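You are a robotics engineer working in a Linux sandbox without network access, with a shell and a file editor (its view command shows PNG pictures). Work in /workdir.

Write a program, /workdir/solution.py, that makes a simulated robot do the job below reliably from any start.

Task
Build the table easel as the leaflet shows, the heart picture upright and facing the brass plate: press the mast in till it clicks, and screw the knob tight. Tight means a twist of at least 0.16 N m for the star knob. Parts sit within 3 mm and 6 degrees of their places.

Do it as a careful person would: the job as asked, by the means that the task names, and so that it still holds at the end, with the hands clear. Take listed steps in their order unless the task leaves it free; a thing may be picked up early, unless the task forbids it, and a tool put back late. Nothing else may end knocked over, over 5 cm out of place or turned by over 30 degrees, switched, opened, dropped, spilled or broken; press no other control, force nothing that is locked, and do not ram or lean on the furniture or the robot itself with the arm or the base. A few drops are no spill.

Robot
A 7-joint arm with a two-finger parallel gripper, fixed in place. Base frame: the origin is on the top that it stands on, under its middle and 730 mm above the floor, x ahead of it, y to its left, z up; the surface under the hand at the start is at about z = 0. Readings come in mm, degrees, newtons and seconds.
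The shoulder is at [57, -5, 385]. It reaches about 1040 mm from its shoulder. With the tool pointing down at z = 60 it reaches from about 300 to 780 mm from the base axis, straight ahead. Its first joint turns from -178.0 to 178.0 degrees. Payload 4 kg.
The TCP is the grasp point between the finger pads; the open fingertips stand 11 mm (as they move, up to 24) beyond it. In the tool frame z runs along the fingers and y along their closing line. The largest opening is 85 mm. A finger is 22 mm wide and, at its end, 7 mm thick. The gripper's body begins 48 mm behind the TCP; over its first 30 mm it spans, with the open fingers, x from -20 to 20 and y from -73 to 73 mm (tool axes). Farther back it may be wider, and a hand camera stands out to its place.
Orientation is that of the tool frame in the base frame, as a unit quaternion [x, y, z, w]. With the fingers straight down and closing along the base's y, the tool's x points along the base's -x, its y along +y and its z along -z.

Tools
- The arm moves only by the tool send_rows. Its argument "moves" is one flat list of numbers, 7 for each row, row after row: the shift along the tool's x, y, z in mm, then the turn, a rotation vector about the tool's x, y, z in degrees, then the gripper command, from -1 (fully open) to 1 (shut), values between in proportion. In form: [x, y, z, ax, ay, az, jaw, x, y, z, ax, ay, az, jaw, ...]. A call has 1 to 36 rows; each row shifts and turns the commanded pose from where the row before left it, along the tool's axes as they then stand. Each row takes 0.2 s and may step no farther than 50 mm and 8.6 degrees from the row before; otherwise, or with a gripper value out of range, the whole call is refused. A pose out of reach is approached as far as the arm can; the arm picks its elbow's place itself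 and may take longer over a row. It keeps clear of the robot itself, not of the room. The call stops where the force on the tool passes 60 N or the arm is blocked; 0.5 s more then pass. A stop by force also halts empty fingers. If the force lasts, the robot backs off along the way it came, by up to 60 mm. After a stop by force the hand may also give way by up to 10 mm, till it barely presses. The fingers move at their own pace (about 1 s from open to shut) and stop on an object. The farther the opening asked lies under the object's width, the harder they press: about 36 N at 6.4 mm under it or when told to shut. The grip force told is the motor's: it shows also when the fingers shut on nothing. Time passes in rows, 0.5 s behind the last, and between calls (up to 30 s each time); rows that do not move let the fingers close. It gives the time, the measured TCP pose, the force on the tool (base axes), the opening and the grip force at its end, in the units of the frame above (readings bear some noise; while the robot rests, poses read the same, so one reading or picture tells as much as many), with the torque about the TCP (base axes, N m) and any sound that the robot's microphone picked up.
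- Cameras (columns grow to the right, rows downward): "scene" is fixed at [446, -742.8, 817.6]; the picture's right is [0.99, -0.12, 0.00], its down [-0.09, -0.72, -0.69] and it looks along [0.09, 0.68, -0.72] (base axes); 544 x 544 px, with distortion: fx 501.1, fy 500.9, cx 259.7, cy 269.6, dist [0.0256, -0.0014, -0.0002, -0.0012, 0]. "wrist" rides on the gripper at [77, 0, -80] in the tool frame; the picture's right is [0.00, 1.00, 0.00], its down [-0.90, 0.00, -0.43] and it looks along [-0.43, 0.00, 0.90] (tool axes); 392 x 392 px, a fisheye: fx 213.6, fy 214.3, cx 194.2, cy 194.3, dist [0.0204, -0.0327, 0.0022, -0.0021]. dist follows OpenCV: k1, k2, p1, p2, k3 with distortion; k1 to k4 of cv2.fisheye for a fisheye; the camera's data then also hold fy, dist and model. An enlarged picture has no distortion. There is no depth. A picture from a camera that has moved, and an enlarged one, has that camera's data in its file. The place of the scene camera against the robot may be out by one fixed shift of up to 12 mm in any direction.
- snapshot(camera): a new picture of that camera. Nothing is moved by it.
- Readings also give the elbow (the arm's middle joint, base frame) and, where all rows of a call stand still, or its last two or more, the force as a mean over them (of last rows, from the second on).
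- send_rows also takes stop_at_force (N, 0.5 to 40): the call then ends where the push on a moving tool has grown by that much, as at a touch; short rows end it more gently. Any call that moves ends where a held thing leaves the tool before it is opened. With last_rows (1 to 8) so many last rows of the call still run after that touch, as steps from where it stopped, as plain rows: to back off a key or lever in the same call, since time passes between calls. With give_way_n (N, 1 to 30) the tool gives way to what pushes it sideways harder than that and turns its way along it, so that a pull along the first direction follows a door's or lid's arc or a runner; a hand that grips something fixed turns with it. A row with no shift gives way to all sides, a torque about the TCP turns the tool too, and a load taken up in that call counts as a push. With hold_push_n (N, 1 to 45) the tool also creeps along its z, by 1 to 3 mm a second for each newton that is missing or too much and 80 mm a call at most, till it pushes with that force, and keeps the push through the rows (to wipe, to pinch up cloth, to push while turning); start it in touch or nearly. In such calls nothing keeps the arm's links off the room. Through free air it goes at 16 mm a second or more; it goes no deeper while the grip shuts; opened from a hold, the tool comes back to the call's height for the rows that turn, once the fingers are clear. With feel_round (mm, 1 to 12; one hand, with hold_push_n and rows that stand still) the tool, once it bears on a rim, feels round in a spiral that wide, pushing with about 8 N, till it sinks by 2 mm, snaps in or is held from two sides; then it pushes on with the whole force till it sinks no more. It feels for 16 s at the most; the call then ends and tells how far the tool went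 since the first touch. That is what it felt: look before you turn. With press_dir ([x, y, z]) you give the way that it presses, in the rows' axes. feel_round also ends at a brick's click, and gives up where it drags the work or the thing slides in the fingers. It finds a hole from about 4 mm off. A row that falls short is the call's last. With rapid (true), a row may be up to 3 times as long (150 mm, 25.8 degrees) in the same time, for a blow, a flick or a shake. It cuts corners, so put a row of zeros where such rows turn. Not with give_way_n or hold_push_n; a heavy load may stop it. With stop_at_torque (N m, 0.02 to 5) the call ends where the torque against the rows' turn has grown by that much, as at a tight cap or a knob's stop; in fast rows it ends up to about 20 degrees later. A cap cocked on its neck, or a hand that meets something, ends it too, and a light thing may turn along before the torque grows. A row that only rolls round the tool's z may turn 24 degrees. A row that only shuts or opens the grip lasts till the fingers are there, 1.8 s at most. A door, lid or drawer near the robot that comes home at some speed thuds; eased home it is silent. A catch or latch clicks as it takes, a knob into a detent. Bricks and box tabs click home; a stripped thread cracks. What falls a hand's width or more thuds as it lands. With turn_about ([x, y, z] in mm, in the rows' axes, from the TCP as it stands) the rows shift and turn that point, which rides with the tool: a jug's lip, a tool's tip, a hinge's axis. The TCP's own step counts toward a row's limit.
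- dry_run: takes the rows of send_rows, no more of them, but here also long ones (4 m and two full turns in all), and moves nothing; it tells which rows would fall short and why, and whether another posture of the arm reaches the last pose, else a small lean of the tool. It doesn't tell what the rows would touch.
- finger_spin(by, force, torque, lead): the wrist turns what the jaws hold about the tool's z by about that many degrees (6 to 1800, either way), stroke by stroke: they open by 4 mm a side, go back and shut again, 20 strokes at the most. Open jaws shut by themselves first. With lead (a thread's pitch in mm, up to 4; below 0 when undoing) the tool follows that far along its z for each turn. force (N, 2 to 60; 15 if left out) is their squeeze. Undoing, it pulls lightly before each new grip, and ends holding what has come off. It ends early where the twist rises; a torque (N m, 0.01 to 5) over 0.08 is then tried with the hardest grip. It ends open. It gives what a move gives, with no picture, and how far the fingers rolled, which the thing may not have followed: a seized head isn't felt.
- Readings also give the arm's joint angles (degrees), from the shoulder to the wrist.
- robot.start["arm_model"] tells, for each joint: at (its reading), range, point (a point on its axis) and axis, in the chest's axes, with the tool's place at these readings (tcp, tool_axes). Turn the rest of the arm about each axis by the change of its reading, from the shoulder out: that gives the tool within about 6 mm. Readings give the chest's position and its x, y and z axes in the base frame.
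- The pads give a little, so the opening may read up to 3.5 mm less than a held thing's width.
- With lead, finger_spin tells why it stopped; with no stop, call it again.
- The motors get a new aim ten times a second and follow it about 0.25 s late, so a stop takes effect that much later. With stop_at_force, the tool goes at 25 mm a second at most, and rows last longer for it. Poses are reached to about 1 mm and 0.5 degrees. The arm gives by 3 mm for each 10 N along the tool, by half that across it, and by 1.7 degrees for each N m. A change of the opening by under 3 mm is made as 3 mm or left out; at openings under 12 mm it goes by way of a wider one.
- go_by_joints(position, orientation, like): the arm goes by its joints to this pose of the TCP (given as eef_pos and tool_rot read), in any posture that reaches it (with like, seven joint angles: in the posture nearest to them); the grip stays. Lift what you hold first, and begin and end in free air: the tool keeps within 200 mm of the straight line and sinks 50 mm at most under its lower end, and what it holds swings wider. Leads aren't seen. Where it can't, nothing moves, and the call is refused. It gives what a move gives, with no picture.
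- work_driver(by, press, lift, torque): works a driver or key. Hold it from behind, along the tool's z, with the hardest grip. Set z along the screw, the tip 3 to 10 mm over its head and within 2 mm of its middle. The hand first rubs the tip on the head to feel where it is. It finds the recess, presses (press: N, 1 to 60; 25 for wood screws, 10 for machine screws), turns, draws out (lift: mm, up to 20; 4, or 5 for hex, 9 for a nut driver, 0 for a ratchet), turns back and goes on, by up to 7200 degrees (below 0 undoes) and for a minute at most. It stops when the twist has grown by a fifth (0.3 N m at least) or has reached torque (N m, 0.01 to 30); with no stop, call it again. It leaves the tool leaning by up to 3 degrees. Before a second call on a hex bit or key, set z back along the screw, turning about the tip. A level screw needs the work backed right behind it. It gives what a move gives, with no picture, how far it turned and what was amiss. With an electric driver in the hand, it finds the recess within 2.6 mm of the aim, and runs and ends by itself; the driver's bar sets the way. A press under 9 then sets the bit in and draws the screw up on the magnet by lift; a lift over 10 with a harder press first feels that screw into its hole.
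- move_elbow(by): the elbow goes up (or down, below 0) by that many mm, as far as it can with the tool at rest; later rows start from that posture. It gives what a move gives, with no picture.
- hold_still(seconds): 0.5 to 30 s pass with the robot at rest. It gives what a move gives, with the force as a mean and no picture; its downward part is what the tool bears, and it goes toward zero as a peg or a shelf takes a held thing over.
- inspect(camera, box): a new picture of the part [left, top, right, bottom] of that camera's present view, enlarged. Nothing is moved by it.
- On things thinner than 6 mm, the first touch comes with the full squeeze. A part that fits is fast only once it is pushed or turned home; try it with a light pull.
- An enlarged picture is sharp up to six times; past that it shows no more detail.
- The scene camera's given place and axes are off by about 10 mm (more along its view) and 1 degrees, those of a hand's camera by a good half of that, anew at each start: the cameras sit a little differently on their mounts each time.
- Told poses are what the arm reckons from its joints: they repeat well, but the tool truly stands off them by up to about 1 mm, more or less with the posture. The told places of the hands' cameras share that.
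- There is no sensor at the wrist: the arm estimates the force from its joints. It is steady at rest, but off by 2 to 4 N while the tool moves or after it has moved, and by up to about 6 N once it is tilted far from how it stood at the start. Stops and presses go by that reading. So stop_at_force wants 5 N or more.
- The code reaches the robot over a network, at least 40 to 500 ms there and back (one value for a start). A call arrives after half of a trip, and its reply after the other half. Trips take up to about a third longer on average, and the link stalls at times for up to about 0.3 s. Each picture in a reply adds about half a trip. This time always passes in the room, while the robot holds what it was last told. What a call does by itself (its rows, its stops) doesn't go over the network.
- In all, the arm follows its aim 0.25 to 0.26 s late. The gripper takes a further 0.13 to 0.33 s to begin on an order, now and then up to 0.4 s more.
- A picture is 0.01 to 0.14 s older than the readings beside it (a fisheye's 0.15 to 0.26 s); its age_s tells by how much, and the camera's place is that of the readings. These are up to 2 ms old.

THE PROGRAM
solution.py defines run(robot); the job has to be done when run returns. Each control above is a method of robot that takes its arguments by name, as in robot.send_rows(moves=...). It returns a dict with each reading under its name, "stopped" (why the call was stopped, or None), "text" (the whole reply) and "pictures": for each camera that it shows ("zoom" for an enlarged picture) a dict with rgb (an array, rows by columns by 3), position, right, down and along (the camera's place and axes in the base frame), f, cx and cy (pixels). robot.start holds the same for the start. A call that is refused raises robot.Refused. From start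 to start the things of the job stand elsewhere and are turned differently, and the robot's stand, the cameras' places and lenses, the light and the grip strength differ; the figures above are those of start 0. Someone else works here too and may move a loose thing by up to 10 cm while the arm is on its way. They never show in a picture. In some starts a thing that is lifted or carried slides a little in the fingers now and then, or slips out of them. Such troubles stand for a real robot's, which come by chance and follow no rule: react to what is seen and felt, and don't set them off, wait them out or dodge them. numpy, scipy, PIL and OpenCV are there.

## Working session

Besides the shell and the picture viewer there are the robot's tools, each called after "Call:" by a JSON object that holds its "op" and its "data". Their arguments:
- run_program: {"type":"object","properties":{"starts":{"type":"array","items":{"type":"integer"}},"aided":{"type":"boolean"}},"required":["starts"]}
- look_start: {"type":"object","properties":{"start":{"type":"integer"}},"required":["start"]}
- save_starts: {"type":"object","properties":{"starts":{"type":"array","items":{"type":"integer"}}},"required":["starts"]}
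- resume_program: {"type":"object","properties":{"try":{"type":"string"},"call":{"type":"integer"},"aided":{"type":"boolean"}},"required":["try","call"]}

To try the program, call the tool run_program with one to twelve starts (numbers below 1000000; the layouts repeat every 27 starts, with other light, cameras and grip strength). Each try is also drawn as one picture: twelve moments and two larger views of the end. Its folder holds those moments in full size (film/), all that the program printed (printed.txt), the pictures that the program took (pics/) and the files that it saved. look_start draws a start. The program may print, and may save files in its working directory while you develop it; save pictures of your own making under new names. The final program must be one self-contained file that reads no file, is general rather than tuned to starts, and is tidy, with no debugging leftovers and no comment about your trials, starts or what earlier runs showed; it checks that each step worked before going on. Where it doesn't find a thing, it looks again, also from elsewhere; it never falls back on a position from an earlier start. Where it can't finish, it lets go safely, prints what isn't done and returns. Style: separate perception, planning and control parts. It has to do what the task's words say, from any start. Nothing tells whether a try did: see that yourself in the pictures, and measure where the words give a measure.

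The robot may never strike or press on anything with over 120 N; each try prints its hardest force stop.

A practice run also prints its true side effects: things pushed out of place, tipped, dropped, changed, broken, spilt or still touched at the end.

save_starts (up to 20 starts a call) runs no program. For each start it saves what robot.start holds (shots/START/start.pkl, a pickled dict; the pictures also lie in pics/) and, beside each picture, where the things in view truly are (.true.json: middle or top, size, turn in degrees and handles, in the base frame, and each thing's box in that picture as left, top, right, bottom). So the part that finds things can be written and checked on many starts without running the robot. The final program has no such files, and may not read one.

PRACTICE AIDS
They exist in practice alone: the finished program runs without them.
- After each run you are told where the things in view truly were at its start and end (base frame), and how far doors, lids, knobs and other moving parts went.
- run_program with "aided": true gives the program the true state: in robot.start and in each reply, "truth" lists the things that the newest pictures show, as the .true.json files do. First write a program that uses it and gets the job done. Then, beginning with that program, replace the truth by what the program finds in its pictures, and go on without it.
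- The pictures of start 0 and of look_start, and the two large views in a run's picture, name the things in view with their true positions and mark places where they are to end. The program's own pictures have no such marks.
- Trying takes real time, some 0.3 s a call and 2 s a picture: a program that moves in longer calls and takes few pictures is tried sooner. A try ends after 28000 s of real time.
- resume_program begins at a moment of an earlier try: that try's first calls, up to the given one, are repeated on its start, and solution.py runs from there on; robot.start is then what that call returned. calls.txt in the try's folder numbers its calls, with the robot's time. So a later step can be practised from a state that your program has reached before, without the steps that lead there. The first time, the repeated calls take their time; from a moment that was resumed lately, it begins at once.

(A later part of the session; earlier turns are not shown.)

```bash
cd /workdir && cat src/d_arm.py src/e_scene.py src/f_grasps.py
```

```text
# ======================================================================================
# Planning
# ======================================================================================

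class Arm:
    """Forward and inverse kinematics, from the model that the robot gives of itself."""

    def __init__(self, start):
        model, chest = start["arm_model"], np.array(start["chest position"])
        self.points, self.axes = np.array(model["point"]) + chest, unit(model["axis"])
        self.tool = pose(Rotation.from_matrix(np.array(model["tool_axes"]).T).as_matrix(), model["tcp"] + chest)
        self.limits = np.array(model["range"])
        points, axes, self.tool = (v[0] for v in self.chain(-np.array([model["at"]])))
        self.points, self.axes = points, axes
        self.upper, self.fore = np.diff(points[[1, 3, 5], 2])
        self.wrist = self.tool[2, 3] - points[5, 2]
        self.shoulder = np.array([*points[0, :2], points[1, 2]])

    def chain(self, q):
        """Each joint's point and axis, and the tool's pose, for a stack of postures."""
        t, points, axes = np.tile(np.eye(4), (len(q), 1, 1)), [], []
        for point, axis, value in zip(self.points, self.axes, q.T):
            points.append(apply(t, point))
            axes.append(t[:, :3, :3] @ axis)
            step = turn(axis, value)
            step[:, :3, 3] = point - step[:, :3, :3] @ point
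            t = t @ step
        return np.stack(points, 1), np.stack(axes, 1), t @ self.tool

    def guess(self, tools):
        """Postures with the elbow up, for an arm without sideways offsets."""
        reach = tools[:, :3, 3] - self.wrist * tools[:, :3, 2] - self.shoulder
        cosine = (np.sum(reach ** 2, 1) - self.upper ** 2 - self.fore ** 2) / (2 * self.upper * self.fore)
        elbow = np.arccos(np.clip(cosine, -0.9, 0.99))
        pitch = np.arctan2(np.hypot(reach[:, 0], reach[:, 1]), reach[:, 2])
        pitch -= np.arctan2(self.fore * np.sin(elbow), self.upper + self.fore * np.cos(elbow))
        q = np.zeros((len(tools), 7))
        q[:, 0], q[:, 1], q[:, 3] = azimuth(reach), np.degrees(pitch), np.degrees(elbow)
        m = inverse(turn(Z, q[:, 0]) @ turn(Y, q[:, 1] + q[:, 3])) @ tools @ inverse(self.tool)
        q[:, 4] = -np.degrees(np.arctan2(m[:, 1, 2], m[:, 0, 2]))
        q[:, 5] = np.degrees(np.arccos(np.clip(m[:, 2, 2], -1, 1)))
        q[:, 6] = -np.degrees(np.arctan2(m[:, 2, 1], -m[:, 2, 0]))
        return q

    def solve(self, tools, swivel=0.0):
        """Postures for a stack of tool poses, and how many degrees each has to spare (below 0: none)."""
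        q = self.guess(tools)
        q[:, 2] = swivel
        free = [0, 1, 3, 4, 5, 6]
        for _ in range(8):
            points, axes, now = self.chain(q)
            error = np.c_[tools[:, :3, 3] - now[:, :3, 3], 5 * to_vector(tools @ inverse(now))[:, 3:]]
            slope = np.concatenate([np.radians(np.cross(axes, now[:, None, :3, 3] - points)), 5 * axes], 2)[:, free]
            step = np.linalg.solve(slope @ slope.swapaxes(1, 2) + 0.01 * np.eye(6), slope @ error[..., None])[..., 0]
            q[:, free] += step / np.maximum(1, np.abs(step).max(1, keepdims=True) / 25)
        q = (q + 180) % 360 - 180
        return q, np.where(np.linalg.norm(error, axis=1) < 1, self.spare(q, points), -99)

    def spare(self, q, points):
        """About how many degrees postures keep from joint limits, from stretched joints and from the robot's post."""
        limits = np.minimum(q - self.limits[:, 0], self.limits[:, 1] - q).min(1)
        forearm = np.linspace(points[:, 3, :2], points[:, 5, :2], 6)
        post = (np.linalg.norm(forearm - POST, axis=2).min(0) - 148) / 2
        return np.min([limits, q[:, 3] - 14, q[:, 5] - 8, post], 0)

    def reach(self, paths):
        """For each path of tool poses: its postures with the best swivel of the elbow, and the degrees to spare."""
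        postures, best = np.zeros(paths.shape[:2] + (7,)), np.full(len(paths), -99.0)
        wrists = np.linalg.norm(paths[..., :3, 3] - self.wrist * paths[..., :3, 2] - self.shoulder, axis=-1)
        for swivel in (0, 25, -25, 50, -50):
            todo = np.flatnonzero((best < 15) & (wrists.max(1) < self.upper + self.fore))
            if len(todo):
                q, spare = self.solve(paths[todo].reshape(-1, 4, 4), swivel)
                q, spare = q.reshape(len(todo), -1, 7), spare.reshape(len(todo), -1).min(1)
                better = (spare > best[todo] + 3) & (np.abs(np.diff(q, axis=1)).max((1, 2), initial=0) < 70)
                postures[todo[better]], best[todo[better]] = q[better], spare[better]
        return postures, best


class Scene:
    """What is known to stand where, and the ways for the arm between it."""

    def __init__(self, arm):
        self.arm = arm
        self.fixed = [PEDESTAL]
        self.parts = {}
        self.seated = []
        self.table = 0.0

    def things(self, *without):
        return self.fixed + [thing for shape, thing in self.parts.items() if shape not in without]

    def place(self, shape, at):
        """Notes the pose of a part; the foot takes along all that sits on it."""
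        self.parts[shape] = Thing(shape, at)
        if shape is FOOT:
            self.parts.update({rider: Thing(rider, at @ STEPS[rider][0]) for rider in self.seated})

    def easel(self):
        """The foot and all that sits on it, as one thing."""
        return Thing(easel_shape(*self.seated), self.parts[FOOT].pose)

    def seat(self, shape):
        """Where a part belongs, going by the pose of the part that it goes on."""
        seat, base, _ = STEPS[shape]
        return self.parts[base].pose @ (seat if base is FOOT else inverse(STEPS[base][0]) @ seat)

    def ground(self, points):
        """The height of the table, or of a mat, under the points."""
        heights = np.full(len(points), self.table)
        for mat in (thing for thing in self.fixed if thing.shape is MAT):
            heights[(np.abs(apply(inverse(mat.pose), points))[:, :2] < MAT.high[:2]).all(1)] = self.table + MAT.high[2]
        return heights

    def room(self, points, *without):
        """How far the points keep from the table and from all things."""
        points = points.reshape(-1, 3)
        return min(points[:, 2].min() - self.table, *(thing.distance(points) for thing in self.things(*without)))

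    def room_for_arm(self, postures, load):
        """How far the arm keeps from everything; the load is the points that ride with the tool."""
        joints, _, tools = self.arm.chain(postures)
        if self.arm.spare(postures, joints).min() < -4:
            return 0.0
        links = np.vstack([joints[:, 3], joints[:, 5], (joints[:, 3] + joints[:, 5]) / 2, apply(tools, (0, 0, -250))])
        bulk = links[:, None] + 50 * unit(np.array(list(itertools.product((-1, 0, 1), repeat=3))))
        return min(self.room(apply(tools, load)), self.room(bulk))

    def room_on_swing(self, a, b, load):
        return self.room_for_arm(np.linspace(a, b, int(np.abs(b - a).max() / 3) + 2), load)

    def exits(self, tool, posture, load):
        """Poses in free air, with their postures, that a straight line joins with this pose; the nearest first."""
        out = (tool[:3, 3] - self.arm.shoulder) * (1, 1, 0)
        inward = unit(out) * np.clip(470 - np.linalg.norm(out), -200, 200)
        least = min(self.room(apply(tool, load)) - 3, 12)
        for rise, way in itertools.product((0, 50, 110, 180, 260), (0, 1, 2)):
            step = (rise * Z, rise * (Z + inward / 250), -rise * tool[:3, 2])[way]
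            if rise or not way:
                path = between(tool, shift(*step) @ tool, np.linspace(0, 1, rise // 15 + 1))
                postures, spare = self.arm.solve(path, posture[2])
                steady = np.abs(np.diff(np.vstack([posture, postures]), axis=0)).max() < 40
                if rise and (spare.min() < 2 or not steady or self.room(apply(path, load)) < least):
                    continue
                if self.room_for_arm(postures[-1:], load) > FREE_AIR:
                    yield rise, path[-1], postures[-1] if rise else posture

    def route(self, tool, posture, goal, goal_posture, load):
        """A way to a goal: the pose to rise to, the postures to swing through and the pose to come down from."""
        starts, ends = (list(itertools.islice(self.exits(*end, load), 7)) for end in ((tool, posture), (goal, goal_posture)))
        pairs = sorted(itertools.product(starts, ends), key=lambda pair: pair[0][0] + pair[1][0])
        for arch in (0, 20, 40):
            for (_, top, a), (_, over, b) in pairs:
                stops = [a, (a + b) / 2 - arch * np.eye(7)[1], b] if arch else [a, b]
                if all(self.room_on_swing(p, q, load) > FREE_AIR for p, q in zip(stops, stops[1:])):
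                    return top, stops[1:], over
        return None


FREE_AIR = 22


def pinches(shape):
    """Where the pads may press on a part: (point, closing axis, width, drawback)."""
    if shape is MAST:
        return [((0, 0, z), axis, width, (132 - z) / 50 + (axis is X) * 0.2)
                for z in (132, 108, 84) for axis, width in ((Y, 14), (X, 22))]
    if shape is LEDGE:
        return ([((x, 0, z), Y, 52.8, (z - 9) / 6 + abs(x) / 25) for x in (-58, -50, -40, -30, 0, 30, 40, 50, 58) for z in (9, 11.5, 14, 16)]
                + [((x, y, 9), Z, 18, 1) for x in (-55, -30, 30, 55) for y in (-15, 0, 15)])
    if shape is PICTURE:
        return [((x, 0, 58.5 + z), Y, 16, (abs(abs(x) - 38) + abs(abs(z) - 25)) / 40)
                for x in (-46, -39, -20, 20, 39, 46) for z in (-44, -25, 25, 44)]
    if shape is HOLDER:
        return ([((x, 0, z), Y, 53, (z - 9) / 6 + abs(x) / 20) for x in (-12, 0, 12) for z in (9, 11.5, 14, 16)]
                + [((0, 13, z), X, 56, 1 + (z - 9) / 6) for z in (9, 11.5, 14, 16)]
                + [((x, 12, 9), Z, 18, 1) for x in (-18, 18)])
    return [((0, 0, z), heading(a), 32, (z - 14) / 4) for a in range(0, 180, 30) for z in (14, 16.5)]


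def between_pads(shape, seen):
    """The pose of a part in the tool's frame once the pads have squared and centred it."""
    axes = [seen[:3, :3] @ np.cross(Z, np.cross(seen[1, :3], Z))] if shape is KNOB else [*seen[:3, :3].T, *-seen[:3, :3].T]
    closing = unit(max(axes, key=lambda axis: axis[1]))
    squared = turn(unit(np.cross(closing, Y)), angle(closing, Y)) @ pose(seen[:3, :3])
    pivot = apply(inverse(seen), (0, 0, 12))
    squared = shift(*(0, 0, 12) - apply(squared, pivot)) @ squared
    return shift(y=-apply(squared, shape.middle)[1]) @ squared


class Grasps:
    """A set of tool poses in a part's frame, with the widths that they grip and their drawbacks."""

    def __init__(self, tools, widths, drawbacks):
        self.tools, self.widths, self.drawbacks = np.array(tools), np.array(widths), np.array(drawbacks)

    def __getitem__(self, chosen):
        return Grasps(self.tools[chosen], self.widths[chosen], self.drawbacks[chosen])


@functools.lru_cache(None)
def grasps_of(shape):
    tools, widths, drawbacks = [], [], []
    for (point, axis, width, drawback), side in itertools.product(pinches(shape), (1, -1)):
        fan = shift(*point) @ turn(axis, np.arange(0, 360, 7.5)) @ frame(Y if axis is Z else -Z, side * axis)
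        tools += list(fan @ shift(z=8 - fingertip(width)))
        widths += [width] * len(fan)
        drawbacks += list(drawback + 1.5 * (fan[:, 0, 0] * point[0] < -10))
    return Grasps(tools, widths, drawbacks)


class Handling:
    """Chooses how to take a part and where to bring it: to its seat or, to take it anew, to a free spot."""

    BACK, HOVER = 85, 22

    def __init__(self, scene, shape):
        self.scene, self.shape, self.grasps = scene, shape, grasps_of(shape)
        self.twist = -50 if shape is KNOB else 0

    def path(self, at, tools, rise, twist=0):
        """For each grasp: the tool drawn back from the part (which it has given a twist), on it, and with it raised."""
        on = at @ tools
        return np.stack([at @ turn(Z, twist) @ tools @ shift(z=-self.BACK), on, pose(position=rise) @ on], -3)

    def costs(self, at, grasps, rise, twist=0):
        """How awkward each grasp is with the part at this pose; infinite if the arm or the ground rules it out."""
        on = at @ grasps.tools
        lean = angle(on[:, :3, 2], -Z)
        lowest = on[:, 2, 3] + fingertip(grasps.widths) * on[:, 2, 2] - 11 * np.abs(on[:, 2, 0])
        todo = (lean < (13 if twist else 80)) & (lowest > apply(at, self.shape.points)[:, 2].min() + 0.8)
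        spare = np.full(len(on), -99.0)
        spare[todo] = self.scene.arm.reach(self.path(at, grasps.tools[todo], rise, twist))[1]
        return np.where(spare > 3, (lean / (10 if twist else 35)) ** 2 + np.maximum(0, 12 - spare) / 6, np.inf)

    def play(self, at, tool, width, rise, least=0):
        """The widest play of the fingers with which the hand gets to and from this grasp freely, or 0."""
        back, on, raised = self.path(at, tool, rise)
        way, shut = between(back, on, np.linspace(0, 1, 7)), hand_shape(round(width)).points
        if self.scene.room(apply(between(on, raised, np.linspace(0, 1, 8)), shut), self.shape) < 0.5:
            return 0
        for play, margin in PLAYS:
            points = apply(way, hand_shape(round(min(85, width + play))).points).reshape(-1, 3)
            low = points[:, 2] < self.scene.table + 16
            if play >= least and min(self.scene.room(points[~low], self.shape) - margin + 2, self.scene.room(points, self.shape),
                                     Thing(self.shape, at).distance(points)) > 2:
                return play
        return 0

    def lift(self):
        return (40 if self.shape in RACKS else 30) * Z

    def hover(self, seat):
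        return (STEPS[self.shape][2] + self.HOVER) * seat[:3, 2]

    def seats(self):
        return self.scene.seat(self.shape) @ turn(Z, np.arange(self.shape.turns) * 360 / self.shape.turns)

    def seating_costs(self, grasps):
        """The costs of the grasps at each of the part's like turns in its seat."""
        return np.array([self.costs(seat, grasps, self.hover(seat), self.twist) for seat in self.seats()])

    def endings(self):
        return self.seating_costs(self.grasps)

    def direct(self, at, extra=0.0):
        """The best grasp that takes the part from this pose to its seat, with the fingers' play, or None."""
        grasps, seats, found = self.grasps, self.seats(), []
        useful = np.flatnonzero(np.isfinite(self.endings).any(0))
        costs = self.endings[:, useful] + (grasps.drawbacks + extra)[useful] + self.costs(at, grasps[useful], self.lift())
        for turned, k in cheapest(costs, 400):
            if found and costs[turned, k] > min(cost for cost, _ in found):
                break
            tool, width, seat = grasps.tools[useful[k]], grasps.widths[useful[k]], seats[turned]
            play = self.play(seat, tool, width, self.hover(seat), 14) and self.play(at, tool, width, self.lift())
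            if play:
                found.append((costs[turned, k] + (PLAYS[0][0] - play) / 10, (tool, width, play)))
        return min(found, key=lambda f: f[0])[1] if found else None

    def spots(self, rest):
        """Poses of the part at rest on free, level places in easy reach, the best first."""
        scene, rest = self.scene, resting(self.shape, rest)
        known = np.vstack([thing.corners for thing in scene.fixed if thing.shape is MAT] + [scene.parts[FOOT].corners])
        table = cv2.convexHull(known[:, :2].astype(np.float32))
        sites = np.stack(np.meshgrid(np.arange(-300, 900, 25), np.arange(-700, 700, 25), 0.0), -1).reshape(-1, 3)
        sites = sites[[cv2.pointPolygonTest(table, site[:2].tolist(), True) > 30 for site in sites]]
        sites[:, 2] = scene.ground(sites)
        room = np.array([scene.room(site + np.array([[0, 0, 60], [0, 0, 120]]) + 40 * np.array([X, -X, Y, -Y])[:, None], self.shape)
                         for site in sites])
        awkward = np.abs(np.linalg.norm((sites - scene.arm.shoulder)[:, :2], axis=1) - 480) / 5 - room
        for site in sites[np.argsort(awkward)[:40]]:
            for at in shift(*site) @ turn(Z, np.arange(0, 360, 30)) @ rest:
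                points = apply(at, self.shape.points)
                rim = site + (points - site) * (1.2, 1.2, 0)
                if np.ptp(scene.ground(rim)) < 1 and scene.room(points + 30 * Z, self.shape) > 20:
                    yield at

    def stopover(self, tool, width):
        """A free spot where the part can be put with this grasp, and then be taken to its seat."""
        for at in itertools.islice(self.spots(RESTS[self.shape][0]), 60):
            if np.isfinite(self.costs(at, Grasps([tool], [width], [0]), self.lift())[0]):
                if self.play(at, tool, width, self.lift(), 14) and self.direct(at):
                    return at
        return None

    def askew(self, at):
        """Level grasps across the part at a slant, for a part out of square reach; it swings round as they shut."""
        grasps = self.grasps[np.abs((at @ self.grasps.tools)[:, 2, 1]) < 0.5]
        on = at @ grasps.tools
        pads = on[:, :3, 3] + on[:, :3, 2] * (fingertip(grasps.widths)[:, None] - 8)
        level = frame(np.cross(on[:, :3, 0], on[:, :3, 1] * (1, 1, 0)), on[:, :3, 1] * (1, 1, 0))
        slants = np.array([0, 14, -14, 22, -22, 29, -29])
        tools = pose(position=pads) @ turn(Z, slants)[:, None] @ level @ inverse(pose(position=pads) @ pose(on[:, :3, :3])) @ on
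        return Grasps((inverse(at) @ tools).reshape(-1, 4, 4), np.tile(grasps.widths, len(slants)),
                      (grasps.drawbacks + np.abs(slants)[:, None] / 5).ravel())

    def grasp(self, at, hand):
        """How to take the part: the tool's pose in its frame, the width to grip and the play to come with."""
        extra = gap(hand, at @ self.grasps.tools)[1] / 150
        found = self.direct(at, extra)
        if found:
            return found
        for grasps in (self.grasps, self.askew(at)):
            costs = self.costs(at, grasps, self.lift()) + grasps.drawbacks + gap(hand, at @ grasps.tools)[1] / 150
            for (k,) in cheapest(costs, 400):
                tool, width = grasps.tools[k], grasps.widths[k]
                play = self.play(at, tool, width, self.lift())
                if play and (grasps is not self.grasps or self.stopover(tool, width) is not None):
                    return tool, width, play
        raise Setback(f"there is no way to take the {self.shape.name}")

    def destination(self, tool, width, hand):
        """Where to bring the part with the grasp that it is held in, and whether that is its seat."""
        seats = self.seats()
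        costs = self.seating_costs(Grasps([tool], [width], [0]))[:, 0] + gap(hand, seats @ tool)[1] / 150
        for (turned,) in cheapest(costs, len(seats)):
            if self.play(seats[turned], tool, width, self.hover(seats[turned])):
                return seats[turned], True
        spot = self.stopover(tool, width)
        if spot is None:
            raise Setback(f"there is no place for the {self.shape.name}")
        return spot, False


# By how much the fingers open beyond a part's width, and how far the hand then has to keep from other things.
PLAYS = ((32, 10), (24, 7), (14, 5), (9, 2))


def cheapest(costs, count):
    """The indices of the lowest finite costs, in order."""
    order = np.argsort(costs, axis=None)[:min(count, np.isfinite(costs).sum())]
    return zip(*np.unravel_index(order, costs.shape))
```

```bash
cd /workdir && cat src/g_body.py src/h_eyes.py
```

```text
# ======================================================================================
# Control
# ======================================================================================

class Setback(Exception):
    """A step didn't work out."""


class Lost(Setback):
    """A part isn't where it was."""


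class Blocked(Setback):
    """The arm didn't get through on a way that seemed free."""


class Body:
    """Moves the arm and the gripper."""

    def __init__(self, robot):
        self.robot, self.reading = robot, robot.start
        self.arm = Arm(robot.start)
        self.scene = Scene(self.arm)
        self.aim, self.asked, self.settled = self.tool, 85.0, False
        self.held, self.held_width = None, 0.0

    def call(self, control, **arguments):
        self.reading = getattr(self.robot, control)(**arguments)
        self.settled = control == "hold_still"
        if control != "send_rows" or self.reading["stopped"]:
            self.aim = self.tool
        if self.held and self.opening < self.held_width - 6:
            self.scene.parts[self.held.shape], self.held = self.cargo[0], None
            raise Lost("it slipped out of the fingers")
        return self.reading

    @property
    def tool(self):
        return pose(Rotation.from_quat(self.reading["tool_rot"]).as_matrix(), self.reading["eef_pos"])

    @property
    def posture(self):
        return np.array(self.reading["joint angles"], float)

    @property
    def opening(self):
        return float(self.reading["gripper_width"])

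    @property
    def hand(self):
        return Thing(hand_shape(round(self.opening)), self.tool)

    @property
    def force(self):
        return np.array(self.reading["contact_force"], float)

    @property
    def cargo(self):
        """What the hand holds, if anything, at its pose in the room."""
        return [Thing(self.held.shape, self.tool @ self.held.pose)] if self.held else []

    @property
    def load(self):
        """The points, in the tool's frame, of the hand and of what it holds."""
        points = self.hand.shape.points
        return np.vstack([points, apply(self.held.pose, self.held.shape.points)]) if self.held else points

    def rows(self, steps, **options):
        jaw = 1 - 2 * self.asked / 85
        return self.call("send_rows", moves=[float(v) for step in steps for v in (*step, jaw)], **options)

    def grip(self, opening):
        self.asked = float(np.clip(opening, 0, 85))
        self.rows([np.zeros(6)])

    def settle(self):
        if not self.settled:
            self.call("hold_still", seconds=0.5)

    def line(self, goal, speed=200, **options):
        """Moves the tool straight to a pose; tells whether it was stopped on the way."""
        distance, swing = gap(self.aim, goal)
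        count = int(np.clip(np.ceil(max(distance / (0.2 * speed), swing / 7)), 1, 36))
        path, self.aim = between(self.aim, goal, np.linspace(0, 1, count + 1)), goal
        return bool(self.rows(to_vector(inverse(path[:-1]) @ path[1:]), **options)["stopped"])

    def near(self, goal):
        distance, swing = gap(self.tool, goal)
        return distance < 22 and swing < 12

    def swing(self, posture, splits=2):
        """Goes to a posture by the joints, in halves if it is refused as a whole; tells whether it was stopped."""
        goal = self.arm.chain(posture[None])[2][0]
        try:
            return bool(self.call("go_by_joints", position=goal[:3, 3].tolist(), like=posture.tolist(),
                                  orientation=Rotation.from_matrix(goal[:3, :3]).as_quat().tolist())["stopped"])
        except self.robot.Refused as refusal:
            if not splits:
                raise Setback(f"the arm can't get there: {refusal}") from None
            return self.swing((self.posture + posture) / 2, splits - 1) or self.swing(posture, splits - 1)

    def travel(self, path):
        """Takes the tool, clear of all that is known, to the first pose of a path that it is to follow from there."""
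        goal, posture = path[0], self.arm.reach(path[None])[0][0, 0]
        if self.near(goal):
            self.line(goal, 60)
            return
        route = self.scene.route(self.tool, self.posture, goal, posture, self.load)
        if route is None:
            raise Setback("there is no free way")
        top, stops, over = route
        stopped = gap(self.tool, top)[0] > 5 and self.line(top)
        stopped = stopped or any(self.swing(stop) for stop in stops)
        stopped = stopped or gap(over, goal)[0] > 5 and self.line(goal)
        if stopped or gap(self.tool, goal)[0] > 15:
            raise Blocked("the arm fell short of its aim")


class Eyes:
    """Takes the wrist camera to things and tells where they are."""

    SURE, SEEN = 0.33, 0.18
    TILES = ((-0.8, 0.1, -0.68, 0.22), (-0.1, 0.8, -0.68, 0.22), (-0.95, 0.13, -1.45, -0.37), (-0.13, 0.95, -1.45, -0.37))

    def __init__(self, body):
        self.body, self.scene = body, body.scene
        self.camera = body.robot.start["pictures"]["wrist"]
        told = pose(np.c_[self.camera["right"], self.camera["down"], self.camera["along"]], self.camera["position"])
        self.told_mount = self.mount = inverse(body.tool) @ told
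        overview = body.robot.start["pictures"]["scene"]
        aim = overview["position"] - overview["along"] * overview["position"][2] / overview["along"][2]
        self.bearing = azimuth(aim - body.arm.shoulder)
        self.stations, self.survey = [], []

    def window(self, left, right, top, bottom):
        """An enlarged picture between these slopes off the camera's axis."""
        x, y = np.meshgrid(np.linspace(left, right, 9), np.linspace(top, bottom, 9))
        camera = self.camera
        lens = np.array([[camera["f"], 0, camera["cx"]], [0, camera["fy"], camera["cy"]], [0, 0, 1]])
        pixels = cv2.fisheye.distortPoints(np.dstack([x, y]).reshape(1, -1, 2), lens, np.array(camera["dist"][:4], float))
        u, v = pixels.reshape(9, 9, 2).transpose(2, 0, 1)
        box = np.clip([u[:, 0].max(), v[0].max(), u[:, -1].min(), v[-1].min()], 0, len(camera["rgb"]))
        self.body.settle()
        picture = self.body.robot.inspect(camera="wrist", box=[int(round(b)) for b in box])["pictures"]["zoom"]
        return View(picture, self.body.hand, self.mount)

    def zoom(self, points, margin=12):
        """An enlarged picture of these points, as far as the camera has them in view."""
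        local = apply(inverse(self.body.tool @ self.mount), points)
        depth = np.maximum(local[:, 2:], 30)
        low, high = (np.clip((local[:, :2] + side * margin) / depth, (-1, -1.2), (1, 0.75)) for side in (-1, 1))
        middle, half = (low.min(0) + high.max(0)) / 2, max((high.max(0) - low.min(0)).max() / 2, 0.16)
        return self.window(middle[0] - half, middle[0] + half, middle[1] - half, middle[1] + half)

    def go_and_see(self, point, distance, merit=None):
        """Takes the camera to a distance from a point, with the point in view above the fingers."""
        body = self.body
        turns = np.array([turn(Z, yaw) @ turn(Y, 180 + pitch) @ turn(X, roll) for yaw in range(0, 360, 20)
                          for pitch, roll in ((0, 0), (-15, 0), (15, 0), (-28, 0), (28, 0), (0, 25), (0, -25))])
        tools = shift(*point) @ turns @ shift(*-apply(self.mount, distance * unit((0, -0.2, 1))))
        postures, spare = body.arm.reach(tools[:, None])
        cost = np.abs(postures[:, 0] - body.posture).max(1) / 180 + angle(tools[:, :3, 2], -Z) / 30
        if merit:
            cost -= merit(tools)
        blockers = [thing for thing in self.scene.things() if np.linalg.norm(thing.middle - point) > 90]
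        for k in np.argsort(cost):
            eye = (tools[k] @ self.mount)[:3, 3]
            if spare[k] > 5 and not any(thing.hides(eye, point[None] + 15 * Z)[0] for thing in blockers):
                if self.scene.room_for_arm(postures[k], body.load) > FREE_AIR:
                    return body.travel(tools[k, None])
        raise Setback("there is no place to look from")

    def widen_survey(self):
        """Takes pictures of the table from the next station high above it; tells whether one was left."""
        body = self.body
        wall_known = any(thing.shape is WALL for thing in self.scene.fixed)
        offsets = np.array([-20, 20, 0, -55, 55] if wall_known else [-20, 20, 0])
        for bearing in np.clip(np.clip(self.bearing, -100, 50) + offsets, -120, 70):
            out = heading(bearing)
            tool = frame(-Z - 0.27 * out, -out, body.arm.shoulder * (1, 1, 0) + 450 * out + 600 * Z) @ inverse(self.mount)
            if all(abs(bearing - done) > 10 for done in self.stations) and self.scene.room(apply(tool, body.load)) > 45:
                self.stations.append(bearing)
                body.travel(tool[None])
                self.survey += [self.window(*tile) for tile in self.TILES]
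                return True
        return False

    def scan(self, shape, rests, ground, centre=(0, 0, 0), radius=1050):
        """The pose of a shape in the survey, which is widened until the shape shows clearly; or None."""
        while True:
            for view in self.survey:
                view.settle(self.mount, view.hand, *(t for t in self.scene.things() if t.shape not in (MAT, WALL)))
            merit, at = search(self.survey, shape, rests, ground, centre, radius, tilt=5 if shape in STEPS else 0.7)
            if merit > self.SURE * (0.75 if shape is FOOT else 1) or not self.widen_survey():
                return at if merit > self.SEEN else None

    def take_stock(self):
        """Finds everything on the table."""
        scene = self.scene
        self.widen_survey()
        self.widen_survey()
        leaflet = self.scan(LEAFLET, [LEAFLET_LEAN], scene.ground)
        if leaflet is not None:
            scene.fixed += [Thing(LEAFLET, leaflet), Thing(WALL, leaflet @ inverse(LEAFLET_LEAN))]
        for shape in (FOOT, PICTURE, MAST, LEDGE, HOLDER, KNOB):
            if shape in RACKS:
                at = self.scan(shape.joined(RACKS[shape]), SIDES[:1], lambda _: scene.table + MAT.high[2])
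            else:
                at = self.scan(shape, SIDES[:1], scene.ground)
            if at is not None:
                scene.parts[shape] = Thing(shape, at)
            if shape is FOOT:
                self.calibrate()
            elif shape in RACKS and at is not None:
                scene.fixed.append(Thing(RACKS[shape], at))
                mat = self.scan(MAT, SIDES[:1], lambda _: scene.table, at[:3, 3], 160)
                if mat is not None:
                    scene.fixed.append(Thing(MAT, levelled(mat, scene.table)))

    def calibrate(self):
        """Learns how the camera sits on the hand by looking at the foot from several sides."""
        sightings, turns = [], []

        def novelty(tools):
            every = np.concatenate([np.broadcast_to(turns[-3:], (len(tools), len(turns[-3:]), 3, 3)), tools[:, None, :3, :3]], 1)
            every = every - every.mean(1, keepdims=True)
            return -0.5 * np.linalg.inv(np.einsum("nkij,nkil->njl", every, every) + 0.03 * np.eye(3)).trace(0, 1, 2)

        if FOOT not in self.scene.parts:
            self.recover(FOOT)
        for distance in (480, 260, 330, 260) * 3:
            self.go_and_see(self.scene.parts[FOOT].middle, distance, novelty if turns else None)
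            view = self.look(FOOT)
            if view is None:
                self.recover(FOOT)
                continue
            turns.append(self.body.tool[:3, :3])
            sightings.append((view, *fit([view], [self.scene.parts[FOOT]], [], (10, 10, 10, 3, 3, 3))))
            if len(sightings) >= 4:
                mount, foot, misfit = true_mount(self.told_mount, sightings[-4:], self.scene.parts[FOOT])
                if misfit < 4.5:
                    self.mount, self.scene.table = mount, foot[2, 3]
                    return self.scene.place(FOOT, levelled(foot, foot[2, 3]))
        raise Setback("the views of the foot don't agree")

    def look(self, shape):
        """Looks closely at a loose part from where the hand is, and notes its pose; gives the view, or None if it's gone."""
        scene = self.scene
        for _ in range(3):
            thing = scene.parts[shape]
            view = self.zoom(thing.corners)
            rest = min(RESTS[shape], key=lambda r: angle(r[2, :3], thing.pose[2, :3]))
            merit, at = search([view], shape, [rest], scene.ground, thing.middle, 50, [thing.pose], scene.things(shape),
                               0.7 if shape is FOOT else 5)
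            if merit < self.SEEN:
                return None
            scene.place(shape, at)
            if np.linalg.norm(scene.parts[shape].middle - thing.middle) < 16:
                break
        return view

    def recover(self, shape):
        """Finds a part that isn't where it was thought to be: first near that place, then anywhere."""
        scene = self.scene
        last = scene.parts.pop(shape, None)
        views = []
        for distance in (430, 520) if last else ():
            place, before = last.middle * (1, 1, 0), self.body.tool
            self.go_and_see(place, distance, (lambda tools: gap(before, tools)[1] / 60) if views else None)
            views.append(self.window(-0.52, 0.52, -0.72, 0.32))
            views[-1].settle(self.mount, self.body.hand, *self.body.cargo, *(t for t in scene.things() if t.shape is LEAFLET))
            merit, at = search(views, shape, RESTS[shape], scene.ground, place, 260, (), scene.things())
            if merit > self.SURE:
                return scene.place(shape, at)
        self.stations, self.survey = [], []
        self.widen_survey()
        at = self.scan(shape, RESTS[shape], scene.ground)
        if at is None:
            raise Setback(f"the {shape.name} is nowhere to be seen")
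        return scene.place(shape, at)

    def look_in_hand(self):
        """Measures how the part sits between the pads."""
        body, shape = self.body, self.body.held.shape
        view = self.zoom(body.cargo[0].corners)
        view.settle(self.mount)
        merit, at = find_held(view, Thing(shape, body.tool @ between_pads(shape, body.held.pose)))
        if merit > self.SEEN / 2:
            body.held = Thing(shape, inverse(body.tool) @ at)

    def look_at_easel(self):
        """Measures the foot and what sits on it; gives the view, or None if the easel is gone."""
        scene = self.scene
        for _ in range(3):
            easel = scene.easel()
            others, points = scene.things(FOOT, *scene.seated) + self.body.cargo, apply(easel.pose, easel.shape.marks[0])
            covered = np.any([thing.hides((self.body.tool @ self.mount)[:3, 3], points) for thing in (self.body.hand, *others)], 0)
            view = self.zoom(np.vstack([points[~covered], scene.parts[FOOT].corners]))
            at = fit([view], [easel], others, (1, 1, 0.6, 0.08, 0.08, 0.3))[0]
            merit = score([view], easel.shape, at[None], 0.5, others)[0]
            rival, elsewhere = search([view], easel.shape, SIDES[:1], scene.ground, easel.middle, 50, (), others, 0)
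            if max(merit, rival) < 0.7 * self.SEEN:
                return None
            if rival < merit + 0.03:
                break
            at = levelled(elsewhere, scene.table)
            scene.place(FOOT, at)
        scene.place(FOOT, at)
        for shape in scene.seated:
            spread = (0.2, 0.2, 0.2, 0.1, 0.1, 0.3) if shape is MAST else (0.3, 0.3, 0.2, 0.2, 0.2, 1.2)
            scene.parts[shape] = Thing(shape, fit([view], [scene.parts[shape]], scene.things(shape) + self.body.cargo, spread)[0])
        return view

    def sits(self, shape, seat):
        """Whether the part shows at this pose on the easel; the pose that it shows at is noted."""
        scene = self.scene
        scene.parts[shape] = Thing(shape, scene.parts[FOOT].pose @ seat)
        self.look_at_easel()
        due, others = Thing(shape, scene.parts[FOOT].pose @ seat), scene.things(shape)
        view, found = self.zoom(due.corners), []
        seeds = due.pose @ turn(Z, np.arange(0, 60, 10) * (shape is KNOB))
        for spread, doubt in (((0.4, 0.4, 0.3, 0.4, 0.4, 2), 0), ((2, 2, 4, 4, 4, 3), 0.05)):
            for at in climb([view], shape, seeds, np.array(spread), 3, others):
                at = fit([view], [Thing(shape, at)], others, np.maximum(spread, 0.6))[0]
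                found.append((score([view], shape, at[None], 0.4, others)[0] - doubt, at))
        merit, at = max(found, key=lambda f: f[0])
        scene.place(shape, at)
        if merit < self.SEEN:
            raise Lost("it doesn't show on the easel")
        return np.linalg.norm(scene.parts[shape].middle - due.middle) < 2.8 and angle(at[:3, 2], due.pose[:3, 2]) < 5
```

```bash
cd /workdir && cat src/i_job.py dev_log.py dev_noscrew.py lg.sh sv.py ed.py build.py
```

```text
class Builder:
    """Does the steps of the leaflet."""

    TRIES = 8
    DITHER = ((0, 0), (0, 0), (1.2, 0), (-1.2, 0), (0, 1.2), (0, -1.2))
    LEAD, TIGHT_HEIGHT, TWIST, SPINS = 1.25, 194, 0.28, 6

    def __init__(self, robot):
        self.body = Body(robot)
        self.scene, self.eyes = self.body.scene, Eyes(self.body)
        self.misses, self.blocks, self.unloaded = 0, 0, np.zeros(3)

    def build(self):
        body = self.body
        body.line(shift(z=max(0, 350 - body.tool[2, 3])) @ body.tool)
        self.eyes.take_stock()
        for shape in STEPS:
            self.mount(shape)
            print(f"The {shape.name} is in place.")

    def mount(self, shape):
        """Works on a part until it sits in its place."""
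        self.misses, lost = 0, shape not in self.scene.parts
        for _ in range(self.TRIES):
            try:
                if lost:
                    self.eyes.recover(shape)
                    lost = False
                if not self.body.held:
                    self.pick(shape)
                if self.bring(shape):
                    return self.scene.seated.append(shape)
            except Setback as setback:
                print(f"The {shape.name}: {setback}.")
                lost = isinstance(setback, Lost) or not (self.body.held or shape in self.scene.parts)
                self.blocks += isinstance(setback, Blocked)
                if self.blocks > 1:
                    break
        raise Setback(f"the {shape.name} could not be fitted")

    def approach(self, shape):
        """Brings the open hand before a part; gives the path to take it on, the width to grip and the fingers' play."""
        body, scene, looked = self.body, self.scene, False
        for _ in range(6):
            handling, thing = Handling(scene, shape), scene.parts[shape]
            try:
                tool, width, play = handling.grasp(thing.pose, body.tool)
            except Setback:
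                if looked:
                    raise
                self.eyes.go_and_see(thing.middle, 260)
            else:
                path = handling.path(thing.pose, tool, handling.lift())
                if looked and body.near(path[0]):
                    return path, width, play
                body.travel(path)
                body.grip(width + play)
            looked = self.eyes.look(shape) is not None
            if not looked:
                self.eyes.recover(shape)
        raise Setback("it keeps showing elsewhere")

    def pick(self, shape):
        body = self.body
        (back, on, raised), width, play = self.approach(shape)
        body.grip(width + play)
        body.line(back)
        body.line(on, stop_at_force=12)
        if gap(body.tool, on)[0] > 3.5:
            body.line(back, 100)
            raise Setback("the hand met something on the way to it")
        body.grip(0)
        if not -4 < body.opening - width < 3:
            body.grip(width + play)
            body.line(back, 100)
            raise Setback("the fingers didn't shut on it")
        self.unloaded, at = body.force, self.scene.parts.pop(shape).pose
        body.held, body.held_width = Thing(shape, between_pads(shape, inverse(body.tool) @ at)), width
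        if body.line(raised, stop_at_force=14):
            body.line(on, stop_at_force=14)
            self.let_go(play)
            raise Setback("it doesn't come away")
        self.eyes.look_in_hand()

    def bring(self, shape):
        """Puts the held part in its seat or, if its grasp doesn't suit that, on a free spot; tells whether it sits."""
        body, scene, looked = self.body, self.scene, False
        for _ in range(5):
            handling, tool = Handling(scene, shape), inverse(body.held.pose)
            goal, final = handling.destination(tool, body.held_width, body.tool)
            rise = handling.hover(goal) if final else handling.lift()
            path = handling.path(goal, tool, rise, handling.twist * final)[::-1]
            if looked and body.near(path[0]):
                break
            body.travel(path)
            self.eyes.look_in_hand()
            looked = not final or self.eyes.look_at_easel() is not None
            if not looked:
                self.eyes.recover(FOOT)
        else:
            raise Setback("its place keeps showing elsewhere")
        play = np.clip(handling.play(goal, tool, body.held_width, rise), 9, 24)
        if not final:
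            self.lower(goal, 3, slack=4)
            self.let_go(play)
            return False
        seat, _, entry = STEPS[shape]
        self.lower(goal @ shift(*self.DITHER[self.misses % len(self.DITHER)]), entry, slack=3.5 if shape is MAST else 2.5)
        if shape is MAST:
            self.press_home(goal)
        if shape is KNOB:
            self.screw(goal, handling.twist)
            seat = shift(*seat[:2, 3], self.TIGHT_HEIGHT)
        self.let_go(play)
        if not self.eyes.sits(shape, seat) and shape not in (MAST, KNOB):
            raise Setback("it doesn't show in its place")
        return True

    def lower(self, goal, entry, slack):
        """Lowers the held part along the goal's z axis until it bears; it meets its mate at the entry's height."""
        body, up = self.body, goal[:3, 2]
        aside, height, checks = np.zeros(3), entry + 4, 0

        def tool_at(level):
            return pose(position=level * up + aside) @ goal @ inverse(body.held.pose)

        body.line(tool_at(height), 40)
        self.unloaded = body.force
        while checks < 3:
            body.line(tool_at(-8), stop_at_force=6 + 1.5 * checks)
            off = (body.cargo[0].pose - goal)[:3, 3]
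            if abs(off @ up) >= slack:
                self.eyes.look_in_hand()
                off = (body.cargo[0].pose - goal)[:3, 3]
            checks += off @ up > height - 3
            height = off @ up
            if height < slack:
                break
            push = body.force - self.unloaded
            aside = off - height * up + np.clip(0.1 * (push - (push @ up) * up), -0.5, 0.5)
            body.line(tool_at(height + 2), 20)
        if not -6 < height < slack:
            self.misses += 1
            body.line(tool_at(entry + Handling.HOVER), 25)
            raise Setback(f"it ended {height:+.0f} mm from the height of its place")

    def press_home(self, goal):
        """Presses the mast down until its catch clicks."""
        body = self.body
        for force in (22, 14, 14):
            if body.reading.get("heard"):
                return
            body.line(pose(position=-10 * goal[:3, 2]) @ body.aim, 8, stop_at_force=force)
        if not body.reading.get("heard"):
            self.ease()
            body.line(pose(position=Handling(self.scene, MAST).hover(goal)) @ body.tool, stop_at_force=10)
            raise Setback("it didn't click")

    def screw(self, seat, twist):
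        """Starts the knob on the stud with a twist, takes it anew squarely and turns it down until it is tight."""
        body = self.body
        body.line(seat @ turn(Z, twist) @ inverse(seat) @ shift(z=-1.2) @ body.aim)
        knob, body.held = body.cargo[0], None
        self.scene.parts[KNOB] = knob
        body.grip(body.held_width + 12)
        square = frame(-seat[:3, 2], body.tool[:3, 1], apply(seat, (0, 0, 6 + fingertip(body.held_width))))
        body.line(square, 20)
        for _ in range(self.SPINS):
            reply = body.call("finger_spin", by=900, force=15, torque=self.TWIST, lead=self.LEAD)
            if "twist" in (reply["stopped"] or "") and square[2, 3] - body.tool[2, 3] > 5:
                return
        raise Setback("it doesn't get tight")

    def ease(self, keep=2):
        """Takes the push off the part, but for so many newtons."""
        body = self.body
        if body.force[2] - self.unloaded[2] > keep + 2:
            body.line(shift(z=body.tool[2, 3] - body.aim[2, 3] - 0.3 * keep) @ body.aim, 20)

    def let_go(self, play):
        body = self.body
        if body.held:
            self.ease()
            self.scene.parts[body.held.shape], body.held = body.cargo[0], None
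        body.grip(body.held_width + play)
        body.line(body.aim @ shift(z=-Handling.BACK), 100)

    def finish(self):
        """Puts down whatever is still held, and takes the hand clear."""
        body = self.body
        try:
            if body.held:
                handling, tool = Handling(self.scene, body.held.shape), inverse(body.held.pose)
                spot = handling.stopover(tool, body.held_width)
                if spot is not None:
                    body.travel(handling.path(spot, tool, handling.lift())[::-1])
                self.unloaded = body.force
                body.line(shift(z=self.scene.table - 2 - body.cargo[0].corners[:, 2].min()) @ body.tool, stop_at_force=8)
                self.let_go(14)
            for _, free, _ in self.scene.exits(body.tool, body.posture, body.load):
                if self.scene.room(apply(free, body.load)) > 45:
                    body.line(free)
                    break
        except Setback as setback:
            print(f"Clearing the hand: {setback}.")


def run(robot):
    builder = Builder(robot)
    try:
        builder.build()
    except (Setback, robot.Refused) as trouble:
        missing = ", ".join(shape.name for shape in STEPS if shape not in builder.scene.seated)
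        print(f"Giving up: {trouble}. Not fitted: {missing}.")
    builder.finish()
# ---- development wrapper ----
import pickle,time,os,traceback,builtins
np.set_printoptions(precision=1,suppress=True,linewidth=200)
_L=open('log.txt','w'); _S={'truth':{},'views':[],'t':0}
SCREW=globals().get('SCREW',True)
NM={'foot':'easel foot','mast':'easel mast','ledge':'easel ledge','picture':'heart picture','top holder':'top holder','star knob':'star knob'}
def L(*a): builtins.print(f"{_S['t']:5.0f}",*a,file=_L,flush=True)
def print(*a):
    L('PRINT',*a)
    if 'is in place' not in str(a[0]): builtins.print(f"{_S['t']:.0f}s",*a)
def err(shape,at):
    t=_S['truth'].get(NM.get(shape.name))
    if t is None or at is None: return ''
    return f"err {apply(at,shape.middle)-t['centre']} yaw {(azimuth(at[:3,0])-t['yaw']+180/shape.turns)%(360/shape.turns)-180/shape.turns:.1f} tilt {angle(at[:3,2],Z):.1f}/{t['tilt']}"
_search=search
def search(views,shape,*a,**k):
    t0=time.process_time(); m,at=_search(views,shape,*a,**k)
    if len(a)>6 and a[6]==0: return m,at
    L(f"  search {shape.name} n={len(views)} v{len(_S['views'])-1} {m:.2f}",None if at is None else apply(at,shape.middle),err(shape,at),f"{time.process_time()-t0:.0f}s"); _S['views'][-1][2].append((shape.name,at)); return m,at
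_me=true_mount
def true_mount(*a):
    r=_me(*a); L('  mount',to_vector(inverse(a[0])@r[0]),'misfit',round(r[2],1),err(FOOT,r[1])); return r
def wrap(cls,name,after):
    f=getattr(cls,name)
    def g(s,*a,**k):
        pre=(s.body.held.pose if getattr(getattr(s,'body',None),'held',None) else None); r=f(s,*a,**k); after(s,a,r,pre); return r
    setattr(cls,name,g)
def _w(s,a,r,pre): _S['views'].append(({'rgb':r.rgb.astype('u1'),'f':r.lens[0,0],'cx':r.lens[0,2],'cy':r.lens[1,2]},(s.mount,s.body.tool,s.body.opening,[(t.shape.name,t.pose) for t in s.scene.things()],[(t.shape.name,t.pose) for t in s.body.cargo],([h.name for h in s.scene.seated],dict(_S['truth']))),[])); _S['v']=r
wrap(Eyes,'window',_w)
def _h(s,a,r,pre):
    c=s.body.cargo[0]; P=pose(position=apply(pre,c.shape.middle)); _S['views'][-1][2].append((c.shape.name,c.pose))
    L(f"  in hand v{len(_S['views'])-1}",to_vector(inverse(P)@s.body.held.pose@inverse(pre)@P),f"{score([_S['v']],c.shape,c.pose[None],.3)[0]:.2f}",err(c.shape,c.pose))
wrap(Eyes,'look_in_hand',_h)
def _e(s,a,r,pre):
    F=s.scene.parts[FOOT].pose; _S['views'][-1][2][:]=[(h.name,s.scene.parts[h].pose) for h in [FOOT]+s.scene.seated]
    L(f"  easel v{len(_S['views'])-1} {score([_S['v']],s.scene.easel().shape,F[None],.5,s.body.cargo)[0]:.2f}",err(FOOT,F),*[f"{h.name} {to_vector(inverse(F@STEPS[h][0])@s.scene.parts[h].pose)}" for h in s.scene.seated])
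wrap(Eyes,'look_at_easel',_e)
def _s(s,a,r,pre):
    p=s.scene.parts[a[0]].pose; _S['views'][-1][2].append((a[0].name,p))
    L(f"  sits v{len(_S['views'])-1}",r,to_vector(inverse(s.scene.parts[FOOT].pose@a[1])@p),f"{score([_S['v']],a[0],p[None],.3,s.scene.things(a[0]))[0]:.2f}",err(a[0],p))
wrap(Eyes,'sits',_s)
wrap(Handling,'grasp',lambda s,a,r,p:L('GRASP',s.shape.name,apply(r[0],Z*(fingertip(r[1])-8)),f"lean {angle((a[0]@r[0])[:3,2],-Z):.0f} w{r[1]} +{r[2]}"))
wrap(Handling,'destination',lambda s,a,r,p:L('DEST',r[0][:3,3],r[1]))
_line=Body.line
def line(s,goal,speed=200,**k):
    d=gap(s.tool,goal)[0]
    try: return _line(s,goal,speed,**k)
    finally:
      if 0<k.get('stop_at_force',0)<12 or s.reading['stopped'] or s.reading.get('heard') or gap(s.tool,goal)[0]>1.8 or np.abs(s.force).max()>5: L(f"    line {d:.0f}",float(k.get('stop_at_force',0)) or '','off',(s.tool-goal)[:3,3],f"{gap(s.tool,goal)[1]:.1f} F",s.force,'STOP' if 'as much as' in (s.reading['stopped'] or '') else s.reading['stopped'] or '',s.reading.get('heard') or '')
Body.line=line
if not SCREW:
    Builder.TIGHT_HEIGHT=201.3; _call=Body.call
    def _c(s,control,**a):
        if control!='finger_spin': return _call(s,control,**a)
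        s.line(shift(z=-5.3)@s.aim); return {'stopped':'twist'}
    Body.call=_c
_run=run
def run(robot):
    class R:
        Refused=robot.Refused; start=robot.start
        def __getattr__(s,k):
            def f(**a):
                try: r=getattr(robot,k)(**a)
                except robot.Refused as e: L('    REFUSED',k,e); raise
                _S['t']=r.get('clock',_S['t'])
                for t in r.get('truth',[]): _S['truth'][t['name']]=t
                if k=='go_by_joints': L('    swing',np.array(r['eef_pos']).round(),np.array(r['joint angles']).round(),'dq',np.abs(np.array(r['joint angles'])-a['like']).max().round(),r['stopped'] or '',r.get('heard') or '')
                elif k=='finger_spin': L('    spin',r['eef_pos'],r['stopped'],'|',' '.join(l for l in r['text'].splitlines() if 'roll' in l)[:250])
                elif k=='send_rows' and not any(a['moves'][:6]) and (a['moves'][6]==1 or r.get('heard')): L('    grip',r['gripper_width'],r['grasp_force'],r['contact_force'],r.get('heard') or '')
                return r
            return f
    try: _run(R())
    except Exception: L(traceback.format_exc()); builtins.print(traceback.format_exc()[-500:])
    pickle.dump(_S['views'],open('views.pkl','wb'))
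SCREW=False
#!/bin/bash
# lg.sh RUN_START [from-pattern]
sed -n "/${2:-.}/,\$p" /workdir/runs/$1/log.txt | sed 's/  */ /g; s/\[ /[/g; s/ \]/]/g' | cut -c1-${W:-150}
# usage: sv.py RUN_START v1 v2 ... -> v/sv.png
import sys
from lib import *
SH={s.name:s for s in (FOOT,MAST,LEDGE,PICTURE,HOLDER,KNOB,LEAFLET,MAT,*RACKS.values())}
def load(run):
    return pickle.load(open(f'/workdir/runs/{run}/views.pkl','rb'))
def getview(V,k):
    p,(me,tool,w,things,cargo,seated),fits=V[k]
    v=View(p,Thing(hand_shape(round(w)),tool),me)
    return v,[Thing(SH[n],a) for n,a in things if n in SH],[Thing(SH[n],a) for n,a in cargo],[Thing(SH[n],a) for n,a in fits if a is not None and n in SH]
if __name__=='__main__':
    V=load(sys.argv[1]); ims=[]
    for a in sys.argv[2:]:
        raw=a.endswith('r'); k=int(a.rstrip('r'))
        v,things,cargo,fits=getview(V,k)
        im=draw(v,[] if raw else fits,640/v.size,cargo)
        cv2.putText(im,a,(5,20),0,.7,(0,0,255),2); ims.append(im)
    n=min(3,len(ims)); 
    while len(ims)%n: ims.append(ims[0]*0)
    cv2.imwrite('v/sv.png',np.vstack([np.hstack(ims[i:i+n]) for i in range(0,len(ims),n)]))
def sub(f,a,b,n=1):
    p=f'/workdir/{f}'; s=open(p).read(); assert s.count(a)>=1,(f,a); assert n==0 or s.count(a)==n,(f,a,s.count(a)); open(p,'w').write(s.replace(a,b))
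def subdef(f,start,end,b):
    p=f'/workdir/{f}'; s=open(p).read(); assert s.count(start)==1,(f,start,s.count(start)); i=s.index(start); j=s.index(end,i+len(start)) if end else len(s); open(p,'w').write(s[:i]+b+s[j:])
import glob,sys
s=''.join(open(f).read() for f in sorted(glob.glob('/workdir/src/[a-y]_*.py')))
for f in sys.argv[1:]: s+='\n\n'+open(f).read()
open('/workdir/solution.py','w').write(s); compile(s,'s','exec'); print(len(s.splitlines()),'lines')
```

```bash
cd /workdir && ./lg.sh 016_start0 "mast is in place" | head -50; ls runs/016_start0 runs/016_start0/film
```

```text
 128 PRINT The mast is in place.
 128 GRASP ledge [-50. 0. 11.5] lean 15 w52.8 +32
 142 swing [273. -203. 115.] [-49. 41. -23. 126. 46. 37. 2.] dq 2.0 
 145 search ledge n=1 v18 0.44 [200.8 -222.7 18.8] err [0.8 0.3 0.8] yaw 0.5 tilt 0.0/0 1s
 145 GRASP ledge [-50. 0. 11.5] lean 15 w52.8 +32
 155 grip 53.1 34.7 [-0.4, -0.1, 2.7] 
 158 in hand v19 [0. -0. -0. 0. 0. 0.] 0.03 err [-76.7 -20. 0.2] yaw -0.3 tilt 0.4/0
 158 DEST [479.6 -84.4 53.1] True
 165 swing [506. -39. 299.] [3. 30. -0. 88. 14. 71. 49.] dq 0.0 
 168 in hand v20 [0. -0. -0. 0. 0. 0.] 0.05 err [-42.1 -67.3 0.4] yaw 0.1 tilt 0.2/1
 168 easel v21 0.01 err [-1. -0.2 0.9] yaw 0.1 tilt 0.0/0 mast [-0.1 0.7 0.2 0.4 -0.1 0.1]
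 173 swing [489. -66. 338.] [-9. 21. 0. 94. 0. 66. 49.] dq 0.0 
 174 search foot n=1 v22 0.17 [468.1 -8.1 26.4] err [-3.9 70.9 0.4] yaw 162.3 tilt 0.0/0 1s
 185 swing [436. -107. 426.] [-14. 11. 2. 90. -0. 78. -123.] dq 2.0 
 186 search foot n=2 v23 0.11 [427.4 -199.8 35.2] err [-44.6 -120.8 9.2] yaw 162.9 tilt 0.0/0 1s
 195 swing [426. -111. 508.] [-23. 2. -6. 87. -0. 80. 0.] dq 6.0 
 196 search foot n=4 v27 0.16 [398.5 -31. 26.3] err [-73.5 48. 0.3] yaw 105.6 tilt 0.0/0 2s
 203 swing [411. 151. 507.] [15. 2. -8. 87. 0. 81. 0.] dq 8.0 
 205 search foot n=8 v31 0.25 [516.1 303.5 26.3] err [44.1 382.5 0.3] yaw -124.2 tilt 0.0/0 4s
 205 DEST [507.5 299.6 52.3] True
 216 swing [528. 252. 298.] [20. 36. 0. 79. -16. 68. -79.] dq 0.0 
 218 in hand v32 [0. -0. -0. 0. 0. 0.] 0.08 err [-32.6 72.8 1.] yaw -0.1 tilt 0.1/0
 218 easel v33 0.01 err [44.1 382.5 0.3] yaw -124.2 tilt 0.0/0 mast [0. 0. 0. 0. 0. 0.]
 218 PRINT The ledge: there is no place to look from.
 218 DEST [507.5 299.6 52.3] True
 222 in hand v34 [0.6 0.1 -0.4 -0. -0.3 -0.] 0.13 err [-32.2 72.2 0.9] yaw -0.1 tilt 0.3/0
 222 Traceback (most recent call last):
 File "solution.py", line 1629, in run
 try: _run(R())
 ~~~~^^^^^
 File "solution.py", line 1548, in run
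 builder.build()
 ~~~~~~~~~~~~~^^
 File "solution.py", line 1355, in build
 self.mount(shape)
 ~~~~~~~~~~^^^^^^^
 File "solution.py", line 1368, in mount
 if self.bring(shape):
 ~~~~~~~~~~^^^^^^^
 File "solution.py", line 1434, in bring
 looked = not final or self.eyes.look_at_easel() is not None
 ~~~~~~~~~~~~~~~~~~~~~~~^^
 File "solution.py", line 1583, in g
 pre=(s.body.held.pose if getattr(getattr(s,'body',None),'held',None) else None); r=f(s,*a,**k); after(s,a,r,pre); return r
 ~^^^^^^^^^^
 File "solution.py", line 1300, in look_at_easel
 easel = scene.easel()
 File "solution.py", line 751, in easel
 return Thing(easel_shape(*self.seated), self.parts[FOOT].pose)
 ~~~~~~~~~~^^^^^^
runs/016_start0:
calls.txt
film
film.png
log.txt
pics
printed.txt
solution.py
views.pkl

runs/016_start0/film:
00_0s.png
01_15s.png
02_39s.png
03_51s.png
04_84s.png
05_95s.png
06_120s.png
07_142s.png
08_161s.png
09_185s.png
10_206s.png
11_223s.png
```

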